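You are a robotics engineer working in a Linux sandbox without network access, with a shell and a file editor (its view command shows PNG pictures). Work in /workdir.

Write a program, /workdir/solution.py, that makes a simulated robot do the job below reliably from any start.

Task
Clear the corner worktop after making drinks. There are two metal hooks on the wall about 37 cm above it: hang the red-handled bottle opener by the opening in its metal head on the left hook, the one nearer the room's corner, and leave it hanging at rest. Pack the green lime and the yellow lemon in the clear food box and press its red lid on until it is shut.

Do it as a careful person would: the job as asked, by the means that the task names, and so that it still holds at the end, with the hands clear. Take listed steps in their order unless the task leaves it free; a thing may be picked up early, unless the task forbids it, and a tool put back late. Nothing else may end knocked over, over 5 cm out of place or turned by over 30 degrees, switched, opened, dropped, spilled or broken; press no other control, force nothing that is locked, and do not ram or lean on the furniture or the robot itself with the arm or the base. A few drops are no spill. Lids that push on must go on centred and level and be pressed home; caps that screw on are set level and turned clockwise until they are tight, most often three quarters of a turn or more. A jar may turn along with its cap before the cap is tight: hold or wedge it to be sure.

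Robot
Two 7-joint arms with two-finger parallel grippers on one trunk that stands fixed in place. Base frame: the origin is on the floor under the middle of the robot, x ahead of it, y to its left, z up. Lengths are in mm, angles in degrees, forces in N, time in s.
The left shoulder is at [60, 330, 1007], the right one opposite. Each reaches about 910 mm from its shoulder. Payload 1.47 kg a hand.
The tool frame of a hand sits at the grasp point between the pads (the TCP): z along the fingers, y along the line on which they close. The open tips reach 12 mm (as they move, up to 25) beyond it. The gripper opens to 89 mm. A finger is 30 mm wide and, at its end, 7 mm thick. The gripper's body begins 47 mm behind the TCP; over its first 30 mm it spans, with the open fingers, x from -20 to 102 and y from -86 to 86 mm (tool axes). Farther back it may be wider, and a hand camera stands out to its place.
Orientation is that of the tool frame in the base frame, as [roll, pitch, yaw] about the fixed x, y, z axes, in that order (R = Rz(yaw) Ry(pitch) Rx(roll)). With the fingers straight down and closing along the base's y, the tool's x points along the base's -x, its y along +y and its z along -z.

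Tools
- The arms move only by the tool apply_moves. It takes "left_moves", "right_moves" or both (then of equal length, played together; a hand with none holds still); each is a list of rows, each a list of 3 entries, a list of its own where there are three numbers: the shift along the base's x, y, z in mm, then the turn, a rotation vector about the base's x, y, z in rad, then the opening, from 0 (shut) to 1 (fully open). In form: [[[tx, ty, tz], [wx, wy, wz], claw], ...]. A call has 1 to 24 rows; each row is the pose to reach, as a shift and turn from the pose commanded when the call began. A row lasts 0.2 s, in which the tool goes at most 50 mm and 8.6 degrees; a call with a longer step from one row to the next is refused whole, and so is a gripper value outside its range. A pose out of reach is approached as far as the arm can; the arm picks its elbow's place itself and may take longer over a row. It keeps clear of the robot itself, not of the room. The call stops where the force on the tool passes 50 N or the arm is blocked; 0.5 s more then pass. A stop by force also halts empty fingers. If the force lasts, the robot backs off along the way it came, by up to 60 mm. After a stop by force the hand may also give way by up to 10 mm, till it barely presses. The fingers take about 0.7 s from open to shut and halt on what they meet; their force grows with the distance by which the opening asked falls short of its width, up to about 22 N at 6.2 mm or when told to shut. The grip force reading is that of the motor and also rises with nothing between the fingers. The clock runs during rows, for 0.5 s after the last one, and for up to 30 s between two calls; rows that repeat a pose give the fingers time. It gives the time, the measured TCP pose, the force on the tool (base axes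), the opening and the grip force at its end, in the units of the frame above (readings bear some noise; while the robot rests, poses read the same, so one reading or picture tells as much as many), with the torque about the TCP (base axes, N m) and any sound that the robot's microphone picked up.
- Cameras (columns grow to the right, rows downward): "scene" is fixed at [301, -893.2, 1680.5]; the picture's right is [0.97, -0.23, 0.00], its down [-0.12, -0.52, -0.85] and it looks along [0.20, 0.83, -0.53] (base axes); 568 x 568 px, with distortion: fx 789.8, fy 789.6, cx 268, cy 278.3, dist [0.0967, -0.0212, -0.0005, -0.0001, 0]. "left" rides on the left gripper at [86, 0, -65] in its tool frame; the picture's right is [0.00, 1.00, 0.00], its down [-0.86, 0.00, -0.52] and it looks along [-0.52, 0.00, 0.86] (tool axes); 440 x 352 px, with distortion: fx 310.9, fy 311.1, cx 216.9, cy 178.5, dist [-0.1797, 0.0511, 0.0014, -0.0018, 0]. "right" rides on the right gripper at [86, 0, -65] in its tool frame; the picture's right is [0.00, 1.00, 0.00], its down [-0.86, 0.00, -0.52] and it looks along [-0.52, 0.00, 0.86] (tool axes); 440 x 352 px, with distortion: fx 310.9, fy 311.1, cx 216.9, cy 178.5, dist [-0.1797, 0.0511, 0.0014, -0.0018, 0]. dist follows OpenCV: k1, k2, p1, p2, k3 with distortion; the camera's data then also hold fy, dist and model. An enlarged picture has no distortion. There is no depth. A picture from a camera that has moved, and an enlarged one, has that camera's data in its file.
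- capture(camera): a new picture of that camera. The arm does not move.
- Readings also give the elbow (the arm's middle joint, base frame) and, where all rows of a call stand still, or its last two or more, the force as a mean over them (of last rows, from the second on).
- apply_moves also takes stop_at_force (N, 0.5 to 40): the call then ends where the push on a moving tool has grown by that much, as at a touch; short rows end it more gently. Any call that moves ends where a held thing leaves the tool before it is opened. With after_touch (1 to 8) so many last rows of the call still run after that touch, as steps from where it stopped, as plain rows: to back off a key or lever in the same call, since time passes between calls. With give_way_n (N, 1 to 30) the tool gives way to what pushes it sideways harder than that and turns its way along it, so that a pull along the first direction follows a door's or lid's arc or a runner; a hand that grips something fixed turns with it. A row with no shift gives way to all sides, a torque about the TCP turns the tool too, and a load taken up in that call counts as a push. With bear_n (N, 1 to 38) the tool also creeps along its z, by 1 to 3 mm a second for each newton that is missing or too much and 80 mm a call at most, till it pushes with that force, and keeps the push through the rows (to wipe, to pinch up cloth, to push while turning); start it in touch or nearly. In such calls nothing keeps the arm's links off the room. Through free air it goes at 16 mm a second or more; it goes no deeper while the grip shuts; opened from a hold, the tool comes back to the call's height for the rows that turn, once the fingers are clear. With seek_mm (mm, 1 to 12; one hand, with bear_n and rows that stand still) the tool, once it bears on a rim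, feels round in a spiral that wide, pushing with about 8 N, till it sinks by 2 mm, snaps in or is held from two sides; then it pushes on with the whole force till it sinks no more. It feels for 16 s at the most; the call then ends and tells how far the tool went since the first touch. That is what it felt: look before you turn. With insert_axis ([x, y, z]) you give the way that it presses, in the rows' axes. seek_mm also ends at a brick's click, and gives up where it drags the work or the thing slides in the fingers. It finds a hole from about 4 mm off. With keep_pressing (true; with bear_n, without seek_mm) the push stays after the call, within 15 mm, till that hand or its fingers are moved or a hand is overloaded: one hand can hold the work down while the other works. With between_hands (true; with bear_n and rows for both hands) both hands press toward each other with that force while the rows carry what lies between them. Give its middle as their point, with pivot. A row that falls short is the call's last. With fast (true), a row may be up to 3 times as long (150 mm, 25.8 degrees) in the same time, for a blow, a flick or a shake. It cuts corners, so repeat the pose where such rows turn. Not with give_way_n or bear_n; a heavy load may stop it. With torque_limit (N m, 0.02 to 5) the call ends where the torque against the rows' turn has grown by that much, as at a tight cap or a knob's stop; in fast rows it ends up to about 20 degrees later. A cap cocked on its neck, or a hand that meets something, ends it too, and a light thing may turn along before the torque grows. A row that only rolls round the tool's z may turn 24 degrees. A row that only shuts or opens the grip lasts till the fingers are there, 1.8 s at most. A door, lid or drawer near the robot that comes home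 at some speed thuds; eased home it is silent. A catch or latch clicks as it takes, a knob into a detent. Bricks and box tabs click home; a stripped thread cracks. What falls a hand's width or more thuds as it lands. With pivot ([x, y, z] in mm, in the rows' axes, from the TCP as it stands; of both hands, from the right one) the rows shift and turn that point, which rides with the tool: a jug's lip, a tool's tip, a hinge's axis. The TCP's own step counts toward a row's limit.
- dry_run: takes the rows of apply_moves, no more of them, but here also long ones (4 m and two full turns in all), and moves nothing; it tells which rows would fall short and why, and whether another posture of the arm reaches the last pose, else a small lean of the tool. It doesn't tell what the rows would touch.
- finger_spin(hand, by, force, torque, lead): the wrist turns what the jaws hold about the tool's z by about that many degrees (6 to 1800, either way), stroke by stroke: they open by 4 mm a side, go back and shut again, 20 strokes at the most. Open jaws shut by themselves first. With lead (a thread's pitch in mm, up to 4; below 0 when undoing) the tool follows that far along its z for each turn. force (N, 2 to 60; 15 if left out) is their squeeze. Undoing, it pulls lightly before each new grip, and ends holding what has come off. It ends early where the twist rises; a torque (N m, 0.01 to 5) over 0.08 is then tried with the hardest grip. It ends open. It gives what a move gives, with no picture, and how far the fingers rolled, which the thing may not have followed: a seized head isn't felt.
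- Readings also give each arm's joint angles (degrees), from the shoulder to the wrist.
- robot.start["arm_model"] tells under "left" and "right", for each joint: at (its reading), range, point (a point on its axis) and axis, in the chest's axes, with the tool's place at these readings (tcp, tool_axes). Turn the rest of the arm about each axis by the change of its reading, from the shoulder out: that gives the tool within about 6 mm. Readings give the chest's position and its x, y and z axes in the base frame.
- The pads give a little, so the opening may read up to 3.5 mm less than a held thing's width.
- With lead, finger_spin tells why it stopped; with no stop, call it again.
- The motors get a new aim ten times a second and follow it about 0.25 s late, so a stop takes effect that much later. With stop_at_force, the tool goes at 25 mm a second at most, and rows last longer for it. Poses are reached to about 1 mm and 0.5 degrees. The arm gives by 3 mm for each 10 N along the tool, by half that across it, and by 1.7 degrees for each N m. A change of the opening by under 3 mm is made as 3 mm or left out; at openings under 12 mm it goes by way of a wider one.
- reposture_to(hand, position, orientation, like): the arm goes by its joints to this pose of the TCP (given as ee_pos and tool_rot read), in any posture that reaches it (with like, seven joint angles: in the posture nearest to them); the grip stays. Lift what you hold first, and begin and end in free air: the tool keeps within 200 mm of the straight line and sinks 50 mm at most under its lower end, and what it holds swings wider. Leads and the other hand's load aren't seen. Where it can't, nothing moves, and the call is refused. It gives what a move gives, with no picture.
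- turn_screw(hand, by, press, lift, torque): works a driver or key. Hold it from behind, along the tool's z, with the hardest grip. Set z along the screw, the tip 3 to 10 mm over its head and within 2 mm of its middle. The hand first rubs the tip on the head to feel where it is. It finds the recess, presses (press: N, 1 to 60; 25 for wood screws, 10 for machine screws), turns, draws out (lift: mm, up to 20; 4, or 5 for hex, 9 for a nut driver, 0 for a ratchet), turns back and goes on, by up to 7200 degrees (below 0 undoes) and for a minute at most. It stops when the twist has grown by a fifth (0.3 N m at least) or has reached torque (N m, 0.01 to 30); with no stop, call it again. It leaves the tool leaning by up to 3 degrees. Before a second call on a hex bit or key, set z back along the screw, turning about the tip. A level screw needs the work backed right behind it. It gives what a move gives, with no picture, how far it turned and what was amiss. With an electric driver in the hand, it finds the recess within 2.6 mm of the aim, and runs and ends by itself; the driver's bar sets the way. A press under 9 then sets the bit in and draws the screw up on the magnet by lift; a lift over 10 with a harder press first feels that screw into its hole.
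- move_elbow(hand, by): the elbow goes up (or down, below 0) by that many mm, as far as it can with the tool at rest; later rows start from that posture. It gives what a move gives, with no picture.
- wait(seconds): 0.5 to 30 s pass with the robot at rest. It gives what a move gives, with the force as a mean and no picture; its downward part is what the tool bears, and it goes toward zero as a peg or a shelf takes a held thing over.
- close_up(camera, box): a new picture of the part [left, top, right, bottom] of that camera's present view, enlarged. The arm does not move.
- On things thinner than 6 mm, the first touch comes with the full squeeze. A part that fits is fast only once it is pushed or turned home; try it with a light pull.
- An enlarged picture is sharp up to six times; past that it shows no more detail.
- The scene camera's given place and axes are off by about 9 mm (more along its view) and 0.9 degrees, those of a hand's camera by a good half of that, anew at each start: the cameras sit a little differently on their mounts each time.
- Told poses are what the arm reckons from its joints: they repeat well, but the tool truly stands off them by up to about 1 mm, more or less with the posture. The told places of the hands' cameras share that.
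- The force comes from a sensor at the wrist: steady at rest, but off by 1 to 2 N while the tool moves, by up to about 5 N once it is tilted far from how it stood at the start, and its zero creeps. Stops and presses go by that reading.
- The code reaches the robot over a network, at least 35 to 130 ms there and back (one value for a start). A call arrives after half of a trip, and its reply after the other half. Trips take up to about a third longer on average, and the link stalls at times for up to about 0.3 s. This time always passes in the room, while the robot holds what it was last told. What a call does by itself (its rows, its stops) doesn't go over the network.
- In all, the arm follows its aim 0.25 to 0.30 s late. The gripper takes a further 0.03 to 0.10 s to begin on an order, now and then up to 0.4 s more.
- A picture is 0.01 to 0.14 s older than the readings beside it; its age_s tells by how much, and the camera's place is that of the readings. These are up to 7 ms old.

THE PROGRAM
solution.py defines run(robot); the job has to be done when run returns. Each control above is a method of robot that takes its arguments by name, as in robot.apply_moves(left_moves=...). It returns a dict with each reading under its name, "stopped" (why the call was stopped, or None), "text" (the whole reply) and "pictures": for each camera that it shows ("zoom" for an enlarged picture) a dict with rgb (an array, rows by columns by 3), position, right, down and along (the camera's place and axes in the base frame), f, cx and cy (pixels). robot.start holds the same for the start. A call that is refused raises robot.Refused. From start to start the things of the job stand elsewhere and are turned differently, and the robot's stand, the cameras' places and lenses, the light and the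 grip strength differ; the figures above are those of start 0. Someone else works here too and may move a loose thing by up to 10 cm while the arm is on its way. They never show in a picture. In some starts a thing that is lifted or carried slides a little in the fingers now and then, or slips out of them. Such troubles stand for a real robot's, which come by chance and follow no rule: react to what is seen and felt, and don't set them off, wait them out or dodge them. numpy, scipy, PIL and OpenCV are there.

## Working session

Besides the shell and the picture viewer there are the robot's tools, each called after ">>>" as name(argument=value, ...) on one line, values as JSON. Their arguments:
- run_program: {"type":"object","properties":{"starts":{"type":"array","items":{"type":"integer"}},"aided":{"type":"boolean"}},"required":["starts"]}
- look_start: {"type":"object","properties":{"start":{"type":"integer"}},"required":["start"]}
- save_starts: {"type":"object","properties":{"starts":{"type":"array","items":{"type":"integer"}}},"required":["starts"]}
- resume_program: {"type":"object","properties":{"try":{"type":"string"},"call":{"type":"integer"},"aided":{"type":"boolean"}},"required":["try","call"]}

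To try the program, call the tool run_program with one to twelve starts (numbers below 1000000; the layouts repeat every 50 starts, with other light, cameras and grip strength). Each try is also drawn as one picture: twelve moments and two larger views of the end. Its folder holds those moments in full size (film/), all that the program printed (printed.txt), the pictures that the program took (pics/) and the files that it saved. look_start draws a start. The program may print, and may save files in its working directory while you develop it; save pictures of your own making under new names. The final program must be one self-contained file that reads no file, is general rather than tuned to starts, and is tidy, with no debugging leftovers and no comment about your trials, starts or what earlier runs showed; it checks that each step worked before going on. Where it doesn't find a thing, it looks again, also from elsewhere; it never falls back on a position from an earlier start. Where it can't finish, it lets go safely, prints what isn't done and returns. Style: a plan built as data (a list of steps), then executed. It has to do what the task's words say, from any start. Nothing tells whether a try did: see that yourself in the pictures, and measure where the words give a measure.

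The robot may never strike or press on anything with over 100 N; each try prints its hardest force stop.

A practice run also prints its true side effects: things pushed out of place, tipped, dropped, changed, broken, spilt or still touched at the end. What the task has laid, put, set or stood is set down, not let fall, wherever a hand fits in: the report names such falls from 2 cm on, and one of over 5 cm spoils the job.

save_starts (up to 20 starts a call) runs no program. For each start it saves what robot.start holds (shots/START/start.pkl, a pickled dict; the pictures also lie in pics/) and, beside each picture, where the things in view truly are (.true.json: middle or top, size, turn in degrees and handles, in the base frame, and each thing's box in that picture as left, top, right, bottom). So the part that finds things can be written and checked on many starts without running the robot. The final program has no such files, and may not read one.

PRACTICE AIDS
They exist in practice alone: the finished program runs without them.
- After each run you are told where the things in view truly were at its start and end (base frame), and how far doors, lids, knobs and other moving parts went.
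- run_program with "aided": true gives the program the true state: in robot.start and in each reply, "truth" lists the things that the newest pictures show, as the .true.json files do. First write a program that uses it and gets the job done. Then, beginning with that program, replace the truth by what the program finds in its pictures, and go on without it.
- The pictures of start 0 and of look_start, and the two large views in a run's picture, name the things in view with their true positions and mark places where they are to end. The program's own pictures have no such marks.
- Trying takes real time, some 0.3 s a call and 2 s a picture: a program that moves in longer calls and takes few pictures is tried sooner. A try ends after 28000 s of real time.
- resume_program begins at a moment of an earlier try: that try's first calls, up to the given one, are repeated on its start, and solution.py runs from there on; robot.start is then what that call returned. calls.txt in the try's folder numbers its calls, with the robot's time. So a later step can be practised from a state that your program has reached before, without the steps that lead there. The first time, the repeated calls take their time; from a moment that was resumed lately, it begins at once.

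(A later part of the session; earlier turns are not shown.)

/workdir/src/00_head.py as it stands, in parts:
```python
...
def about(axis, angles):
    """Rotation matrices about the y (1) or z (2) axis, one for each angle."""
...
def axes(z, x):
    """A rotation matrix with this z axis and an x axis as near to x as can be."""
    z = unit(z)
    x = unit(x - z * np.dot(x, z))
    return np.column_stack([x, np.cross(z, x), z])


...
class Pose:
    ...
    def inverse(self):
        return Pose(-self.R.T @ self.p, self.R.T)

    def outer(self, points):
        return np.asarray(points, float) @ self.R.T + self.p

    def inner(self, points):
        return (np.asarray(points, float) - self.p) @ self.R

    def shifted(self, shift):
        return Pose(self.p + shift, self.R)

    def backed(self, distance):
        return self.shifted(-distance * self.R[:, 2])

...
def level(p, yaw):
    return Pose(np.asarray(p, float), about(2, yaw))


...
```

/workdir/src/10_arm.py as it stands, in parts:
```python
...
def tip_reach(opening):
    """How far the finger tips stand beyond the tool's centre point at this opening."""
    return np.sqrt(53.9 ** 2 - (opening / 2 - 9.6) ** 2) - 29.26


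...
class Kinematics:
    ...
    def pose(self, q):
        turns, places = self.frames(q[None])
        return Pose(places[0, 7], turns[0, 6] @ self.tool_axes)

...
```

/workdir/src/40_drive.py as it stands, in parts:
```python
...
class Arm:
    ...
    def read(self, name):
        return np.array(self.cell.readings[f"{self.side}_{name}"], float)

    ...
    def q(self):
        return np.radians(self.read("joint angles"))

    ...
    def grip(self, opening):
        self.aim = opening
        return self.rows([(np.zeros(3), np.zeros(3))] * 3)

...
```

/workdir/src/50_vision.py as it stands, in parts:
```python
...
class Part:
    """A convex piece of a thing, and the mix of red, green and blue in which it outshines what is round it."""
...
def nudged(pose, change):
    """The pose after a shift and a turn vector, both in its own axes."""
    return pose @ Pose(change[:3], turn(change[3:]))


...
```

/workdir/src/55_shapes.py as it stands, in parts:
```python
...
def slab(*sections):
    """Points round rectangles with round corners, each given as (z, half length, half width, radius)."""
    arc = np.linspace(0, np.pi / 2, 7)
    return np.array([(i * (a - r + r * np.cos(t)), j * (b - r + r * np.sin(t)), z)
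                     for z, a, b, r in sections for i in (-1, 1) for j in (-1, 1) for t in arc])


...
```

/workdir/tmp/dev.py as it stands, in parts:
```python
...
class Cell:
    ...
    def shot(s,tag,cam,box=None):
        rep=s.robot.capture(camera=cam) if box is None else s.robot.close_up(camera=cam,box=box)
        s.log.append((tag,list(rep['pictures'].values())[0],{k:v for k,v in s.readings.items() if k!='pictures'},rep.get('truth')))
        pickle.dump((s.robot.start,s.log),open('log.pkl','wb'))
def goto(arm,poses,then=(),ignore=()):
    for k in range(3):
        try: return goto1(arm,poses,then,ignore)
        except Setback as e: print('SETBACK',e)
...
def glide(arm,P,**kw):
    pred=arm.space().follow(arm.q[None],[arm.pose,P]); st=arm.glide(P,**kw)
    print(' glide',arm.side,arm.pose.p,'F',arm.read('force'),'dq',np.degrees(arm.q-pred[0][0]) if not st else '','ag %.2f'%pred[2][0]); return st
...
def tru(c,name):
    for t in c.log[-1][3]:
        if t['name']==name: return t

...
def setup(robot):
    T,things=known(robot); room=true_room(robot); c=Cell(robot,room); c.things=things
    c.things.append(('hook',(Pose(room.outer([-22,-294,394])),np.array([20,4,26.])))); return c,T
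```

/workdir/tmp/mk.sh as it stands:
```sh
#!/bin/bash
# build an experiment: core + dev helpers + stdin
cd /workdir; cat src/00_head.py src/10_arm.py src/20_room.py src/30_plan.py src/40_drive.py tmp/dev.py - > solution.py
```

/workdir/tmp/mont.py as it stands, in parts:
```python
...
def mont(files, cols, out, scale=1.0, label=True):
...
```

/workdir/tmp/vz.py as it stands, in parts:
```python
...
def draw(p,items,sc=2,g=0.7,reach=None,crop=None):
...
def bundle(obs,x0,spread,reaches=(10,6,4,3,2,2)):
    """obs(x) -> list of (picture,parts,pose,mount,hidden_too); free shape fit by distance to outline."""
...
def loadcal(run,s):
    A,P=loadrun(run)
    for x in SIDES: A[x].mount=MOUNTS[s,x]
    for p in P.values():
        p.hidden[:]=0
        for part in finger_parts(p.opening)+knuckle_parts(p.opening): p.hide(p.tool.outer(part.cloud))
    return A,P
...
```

```bash
cd /workdir; tmp/mk.sh <<'E'
def carry(c,a,name,G,n):
    for k in range(n):
        st=a.glide(G.shifted(100*Z)) or a.glide(Pose(G.p+[-30,-40,70],about(2,0.4)@G.R)) or a.glide(G.shifted(40*Z))
        c.shot(f'{name}{k}',a.side); t=tru(c,name); print(k,c.readings['t'],a.read('width'),a.read('gripper_force'),a.pose.inner(t['centre']),t['tilt'],t['yaw'])
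        if st: break
    a.glide(G.backed(-3),step=3,stop_at_force=1.5)
def run(robot):
    c,T=setup(robot); a=c.arms['right']; L=Pose(c.room.outer([-368,-582,13]),about(1,np.radians(-3.3)))
    a.grip(56); G=L@Pose(np.array([0,0,26.]),axes(-Z,X))
    goto(a,[G.backed(60)],[lambda p:p.backed(-60)],['lid']); a.glide(G.backed(10)); a.glide(G.backed(-6),step=2,stop_at_force=1.5); print('tip',L.inner(a.pose.p)-[0,0,tip_reach(a.read('width'))])
    a.glide(a.pose.backed(-1.5)); a.grip(68); print(a.read('width'),a.read('gripper_force'),a.read('force')); G=a.pose
    carry(c,a,'lid',G,7); a.grip(54); a.glide(G.backed(90))
    goto(a,[Pose(np.array([300,-350,1300.]),axes(-Z,-X))])
    a=c.arms['left']; t=T['bottle opener']; O=level(t['centre'],np.radians(t['yaw'])); O.p[2]=811
    G=O@Pose(np.array([-15,0,15.]),axes(-Z,X)); a.grip(42)
    if goto(a,[G.backed(90)],[lambda p:G],['bottle opener']): a.glide(G,step=10,stop_at_force=5); a.grip(0); carry(c,a,'bottle opener',G,10); a.grip(42); a.glide(G.backed(90))
E
```

```text
(no output)
```

>>> run_program(starts=[18,10,24], aided=true)

```text
start 18: the program ran to its end; ended at 68 s after 51 calls; force stops 0; side effects: none; picture: runs/024_start18/film.png
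truly, at the start (base frame, mm): bottle opener middle [518.0, 436.0, 812.0], turned -162.0 degrees; left corner hook top [803.0, 208.0, 1172.0], turned -90.0 degrees; lime middle [370.0, 373.0, 823.0], turned 5.0 degrees; food box middle [386.0, 63.0, 830.0], turned 173.0 degrees; lemon middle [671.0, 39.0, 828.0], turned -2.0 degrees
truly, at the end (base frame, mm): bottle opener middle [518.0, 436.0, 812.0], turned -162.0 degrees; left corner hook top [803.0, 208.0, 1172.0], turned -90.0 degrees; lime middle [370.0, 373.0, 823.0], turned 5.0 degrees; food box middle [386.0, 63.0, 830.0], turned 173.0 degrees; lemon middle [671.0, 39.0, 828.0], turned -2.0 degrees; light switch middle [405.0, 490.0, 1236.0], turned to 6.0 degrees (shut -6.0, open 6.0)
truly, parts that move: right pan cupboard door turns from 0 (shut) to 100 (open) degrees: 0 at the start, 0 to 0 on the way, 0 at the end; light switch turns from -6 (shut) to 6 (open) degrees: 6 at the start, 6 to 6 on the way, 6 at the end
right t 11.7 cost 0.32 [454.4 -80.5 898.1] [ 28.4   2.4   4.6 126.8  -2.5  48.2  34.9]
  ! apply_moves 15.0 stopped in row 8 (right hand): the force on the tool changed by as much as was asked; the commanded pose now lies on the row's line, as far along as the tool got {}
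tip [-0.5  0.6  5.6]
68.4 0.1 [ 0.1 -0.1 -0.2]
0 22.1 68.4 0.1 [ 0.8 -1.1 23.6] 4 0.0
1 26.6 68.4 0.1 [ 1.3 -1.2 23.5] 3 0.0
2 30.9 68.4 0.1 [ 0.6 -1.2 23.2] 4 0.0
3 35.6 68.4 0.1 [ 0.6 -0.7 23. ] 3 0.0
4 40.1 68.4 0.1 [ 0.6 -1.4 22.6] 3 0.0
5 44.6 68.4 0.1 [ 0.5 -1.1 23.3] 3 0.0
6 50.5 68.4 0.1 [ 0.9 -1.6 22.6] 3 0.0
  ! apply_moves 54.3 stopped in row 14 (right hand): the force on the tool changed by as much as was asked; the commanded pose now lies on the row's line, as far along as the tool got {}
right t 66.1 cost 0.79 [ 299.7 -349.6 1299.7] [-45.8 -29.   19.4  81.9  11.6 125.1 158.3]
NO POSE [532.3 440.6 916. ]

start 10: the program ran to its end; ended at 93 s after 68 calls; force stops 0; side effects: none; picture: runs/024_start10/film.png
truly, at the start (base frame, mm): bottle opener middle [665.0, 299.0, 812.0], turned -7.0 degrees; left corner hook top [853.0, 158.0, 1172.0], turned -90.0 degrees; lime middle [421.0, 209.0, 823.0], turned 94.0 degrees; food box middle [536.0, 30.0, 830.0], turned -150.0 degrees; lemon middle [797.0, -114.0, 828.0], turned -177.0 degrees
truly, at the end (base frame, mm): bottle opener middle [667.0, 300.0, 812.0], turned -12.0 degrees; left corner hook top [853.0, 158.0, 1172.0], turned -90.0 degrees; lime middle [421.0, 209.0, 823.0], turned 94.0 degrees; food box middle [536.0, 30.0, 830.0], turned -150.0 degrees; lemon middle [797.0, -114.0, 828.0], turned -177.0 degrees
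truly, parts that move: right pan cupboard door turns from 0 (shut) to 100 (open) degrees: 0 at the start, 0 to 0 on the way, 0 at the end
right t 11.6 cost 0.34 [ 504.3 -130.1  899. ] [ 40.2   5.9 -15.8 122.7   0.4  48.4  24.5]
  ! apply_moves 14.8 stopped in row 7 (right hand): the force on the tool changed by as much as was asked; the commanded pose now lies on the row's line, as far along as the tool got {}
tip [0.4 0.3 5.6]
68.4 0.1 [ 0.  -0.3 -0.1]
0 21.9 68.4 0.1 [ 0.1 -0.3 23.4] 3 0.0
1 26.3 68.4 0.0 [ 0.1 -0.2 23.9] 3 0.0
2 30.5 68.4 0.1 [-0.7 -0.4 22.9] 3 0.0
3 34.9 68.4 0.1 [-0.6 -0.  23.4] 3 0.0
4 39.6 68.4 0.0 [-0.2 -0.1 23.8] 3 0.0
5 43.8 68.4 0.1 [ 0.5 -0.6 23.3] 3 0.0
6 48.4 68.4 0.1 [-0.3  0.1 23.3] 4 0.0
  ! apply_moves 52.4 stopped in row 15 (right hand): the force on the tool changed by as much as was asked; the commanded pose now lies on the row's line, as far along as the tool got {}
right t 64.7 cost 0.85 [ 300.  -350.1 1299.9] [-45.9 -28.7  19.7  81.6  11.2 125.2 158.4]
left t 75.8 cost 0.42 [650.6 301.4 915.7] [ 33.4  31.2 -39.   90.4  20.8  65.8 -17. ]
  ! apply_moves 83.2 stopped in row 4 (left hand): the held thing left the tool; the commanded pose is now the measured one {}
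0 83.2 0.0 17.0 [ 17.4   3.9 115.7] 18 -11.0
  ! apply_moves 90.4 stopped in row 5 (left hand): the force on the tool changed by as much as was asked; the commanded pose now lies on the row's line, as far along as the tool got {}

start 24: the program ran to its end; ended at 146 s after 111 calls; force stops 0; side effects: none; picture: runs/024_start24/film.png
truly, at the start (base frame, mm): bottle opener middle [571.0, 186.0, 812.0], turned 134.0 degrees; left corner hook top [853.0, 158.0, 1172.0], turned -90.0 degrees; lime middle [394.0, 257.0, 823.0], turned -99.0 degrees; food box middle [395.0, 42.0, 830.0], turned -88.0 degrees; lemon middle [710.0, 0.0, 828.0], turned 0.0 degrees
truly, at the end (base frame, mm): bottle opener middle [571.0, 186.0, 812.0], turned 135.0 degrees; left corner hook top [853.0, 158.0, 1172.0], turned -90.0 degrees; lime middle [394.0, 257.0, 823.0], turned -99.0 degrees; food box middle [395.0, 42.0, 830.0], turned -88.0 degrees; lemon middle [710.0, 0.0, 828.0], turned 0.0 degrees; lid middle [509.0, -128.0, 813.0], turned 0.0 degrees; light switch middle [455.0, 440.0, 1236.0], turned to 6.0 degrees (shut -6.0, open 6.0)
truly, parts that move: right pan cupboard door turns from 0 (shut) to 100 (open) degrees: 0 at the start, 0 to 0 on the way, 0 at the end; light switch turns from -6 (shut) to 6 (open) degrees: 6 at the start, 6 to 6 on the way, 6 at the end
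right t 11.6 cost 0.31 [ 504.2 -130.6  898.9] [ 24.7   5.8  -0.1 122.6  -1.5  48.7  25.8]
  ! apply_moves 15.0 stopped in row 7 (right hand): the force on the tool changed by as much as was asked; the commanded pose now lies on the row's line, as far along as the tool got {}
tip [0.3 0.2 5.4]
68.4 0.0 [-0.1  0.1 -0.5]
0 22.3 68.4 0.0 [ 0.1  0.1 23.4] 3 0.0
1 26.9 68.4 0.1 [-0.1 -0.1 23.2] 3 0.0
2 31.6 68.4 0.1 [-0.9  0.2 23.5] 3 0.0
3 36.1 68.4 0.1 [-0.5  0.4 23. ] 3 0.0
4 40.7 68.4 0.1 [-0.2  0.  24.1] 3 0.0
5 45.2 68.4 0.1 [ 0.1  0.2 23.7] 3 0.0
6 49.9 68.4 0.1 [-0.3  0.7 23.3] 3 -1.0
  ! apply_moves 54.0 stopped in row 15 (right hand): the force on the tool changed by as much as was asked; the commanded pose now lies on the row's line, as far along as the tool got {}
right t 65.7 cost 0.81 [ 299.8 -349.7 1300.5] [-46.  -29.   19.5  81.8  11.5 125.1 158.1]
left t 85.1 cost 0.40 [581.  175.2 915.5] [ 34.9  17.8 -20.6 104.1   7.4  59.5 145.4]
0 95.8 21.5 27.6 [15.4 -0.5 15.8] 1 135.0
1 100.3 21.5 28.0 [15.5  1.  15.4] 1 136.0
2 104.7 21.5 27.4 [15.6  0.4 15.7] 1 135.0
3 109.2 21.5 27.9 [15.4 -0.1 15.1] 1 135.0
4 113.9 21.5 28.3 [16.2  0.6 15.2] 1 136.0
5 119.2 21.5 28.0 [15.6  0.4 15.7] 1 136.0
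6 124.5 21.5 27.5 [15.4  0.1 15.5] 1 135.0
7 129.5 21.5 27.7 [15.1  0.6 16. ] 1 136.0
8 134.2 21.5 28.3 [15.5  0.6 15.1] 1 135.0
9 138.6 21.5 27.8 [15.   0.6 15. ] 1 135.0
  ! apply_moves 142.5 stopped in row 15 (left hand): the force on the tool changed by as much as was asked; the commanded pose now lies on the row's line, as far along as the tool got {}
```

```bash
cd /workdir/tmp && python - <<'E'
from vz import *
A,P=loadcal('022',18); A2,P2=loadcal('018',18); A3,P3=loadcal('016',18)
ims=[draw(P['lidb'],[],2,0.6)[150:678,:660],draw(P['lidoff'],[],2.5,0.6)[60:588,:660]]+[draw(P2[t],[],1.5,0.6) for t in ('lidz0','lidz1','lidz2')]+[draw(P3['lidz2'],[],1.5,0.6)]
mont(ims,3,'m1.png',0.75)
E
```

```text
(no output)
```

View /workdir/tmp/m1.png

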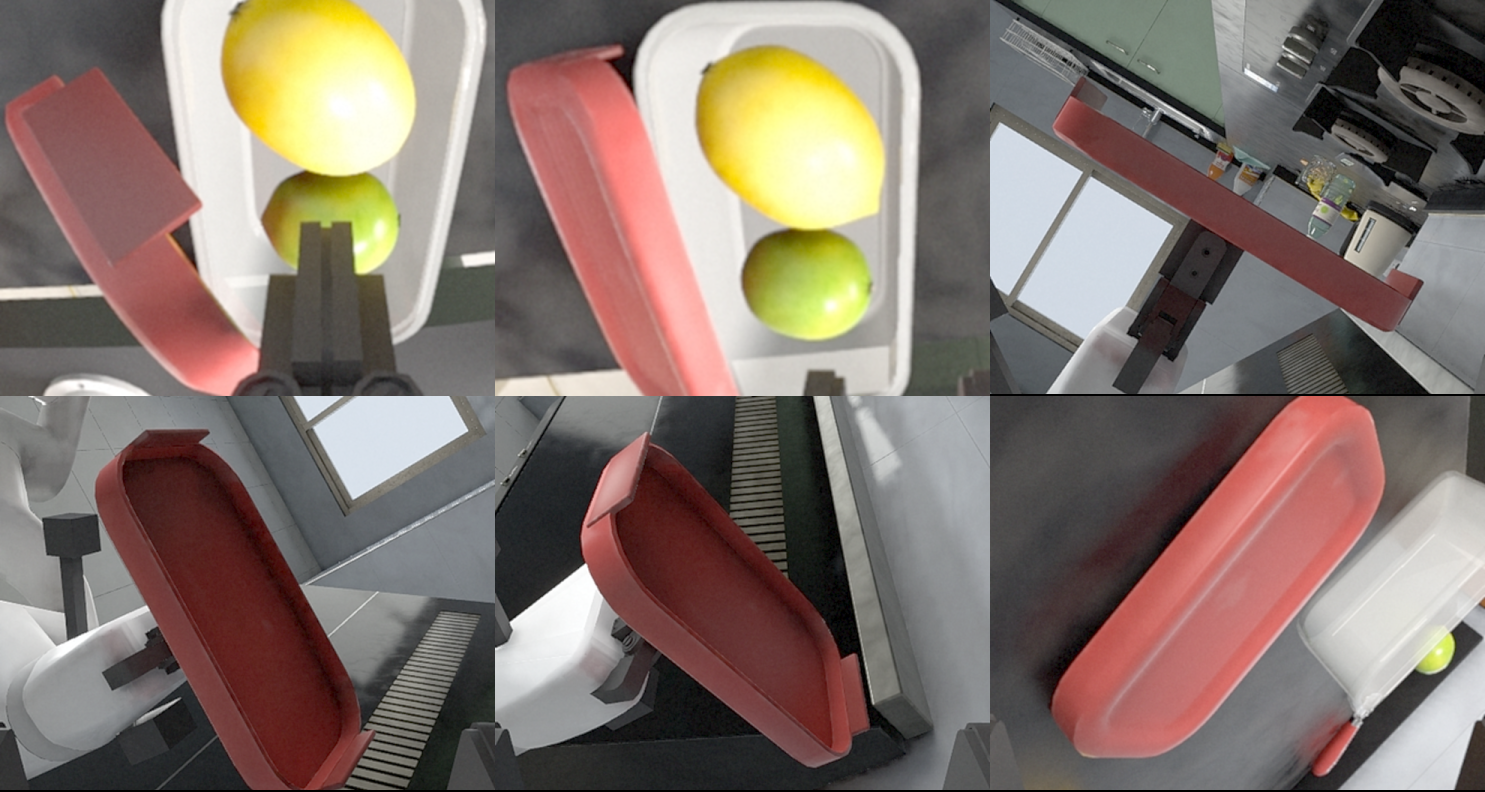

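```bash
cd /workdir/tmp && cat > c8.py <<'E'
from vz import *
A,P=loadcal('014',18); A3,P3=loadcal('022',18)
flat=[P[t] for t in P if t.startswith('lidz')]+[P3['lidpre']]
hand=[P3['lidup']]+[loadcal(f'023_start{s}',s)[1]['pinch0'] for s in (10,7,24)]
spread=[loadcal(f'024_start{s}',s)[1]['lid0'] for s in (18,10,24)]
def lid(v):
    a,b,r,z0,z1,z2,i2,tx,ty,tz0,tz1=v
    return [Part(slab((z0,a,b,r),(z1,a,b,r),(0.3*z1+0.7*z2,a-i2*.3,b-i2*.3,r-i2*.3),(z2,a-i2,b-i2,r-i2)),RED)]+[Part(slab((tz0,1.2,ty,.5),(tz1,1.2,ty,.5))+[s*tx,0,0],RED) for s in(-1,1)]
H=Pose(np.array([12,-42.5,29.5]),axes(-Z,X)).inverse(); H2=Pose(np.array([0,0,23.5]),axes(-Z,X)).inverse()
def obs(x):
    L=lid(x[:11])
    return [(p,L,nudged(Pose(np.array([459,-80,813.])),x[11:17]),p.arm.mount,lambda q:q[:,2]>-9) for p in flat[:-1]]+[(p,L,p.tool@nudged(H if i<4 else H2,x[17+6*i:23+6*i]),p.arm.mount,False) for i,p in enumerate(hand+spread)]
x=bundle(obs,[83.4,48.3,29,-8,5,8.5,3,84.5,24,-18,3]+[0,-1,0,0,-.0576,0]+[0]*42,[2,2,3,1,2,.3,1,1,2,2,2]+[1,1,.3,.01,.01,.01]+[1,1,.5,.01,.01,.01]*7); print('lid',x[:11])
for v in x[11:].reshape(-1,6): print(v[:3],np.degrees(v[3:]))
o=obs(x); mont([draw(p,[(parts,pose)],2) for p,parts,pose,_,_ in (o[5],o[6],o[9],o[1])],2,'m1.png',0.9)
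E
time python c8.py
```

```text
median miss [0.4  0.7  0.26 0.41 0.28 0.19 0.09 0.15 0.15 0.12 0.14 0.11]
lid [ 83.89  48.4   29.31  -8.94   6.18   8.77   4.09  83.16  24.59 -18.12   2.53]
[-0.36 -1.2   1.57] [-0.18 -3.48  0.15]
[ 0.02 -0.29 -0.65] [-0.62 -0.03 -0.02]
[ 0.87 -0.21 -0.48] [-0.4  -0.1  -0.12]
[ 0.27 -0.25 -0.73] [-0.5  -0.06  0.01]
[-0.47 -0.17 -0.88] [-0.55 -0.18  0.03]
[ 0.6  -0.12 -0.35] [-0.21  0.35  0.01]
[ 0.49  0.05 -0.12] [ 0.    0.   -0.47]
[-0.16  0.06 -0.57] [-0.24  0.38 -0.03]
real	0m30.598s
user	0m30.740s
sys	0m0.236s
```

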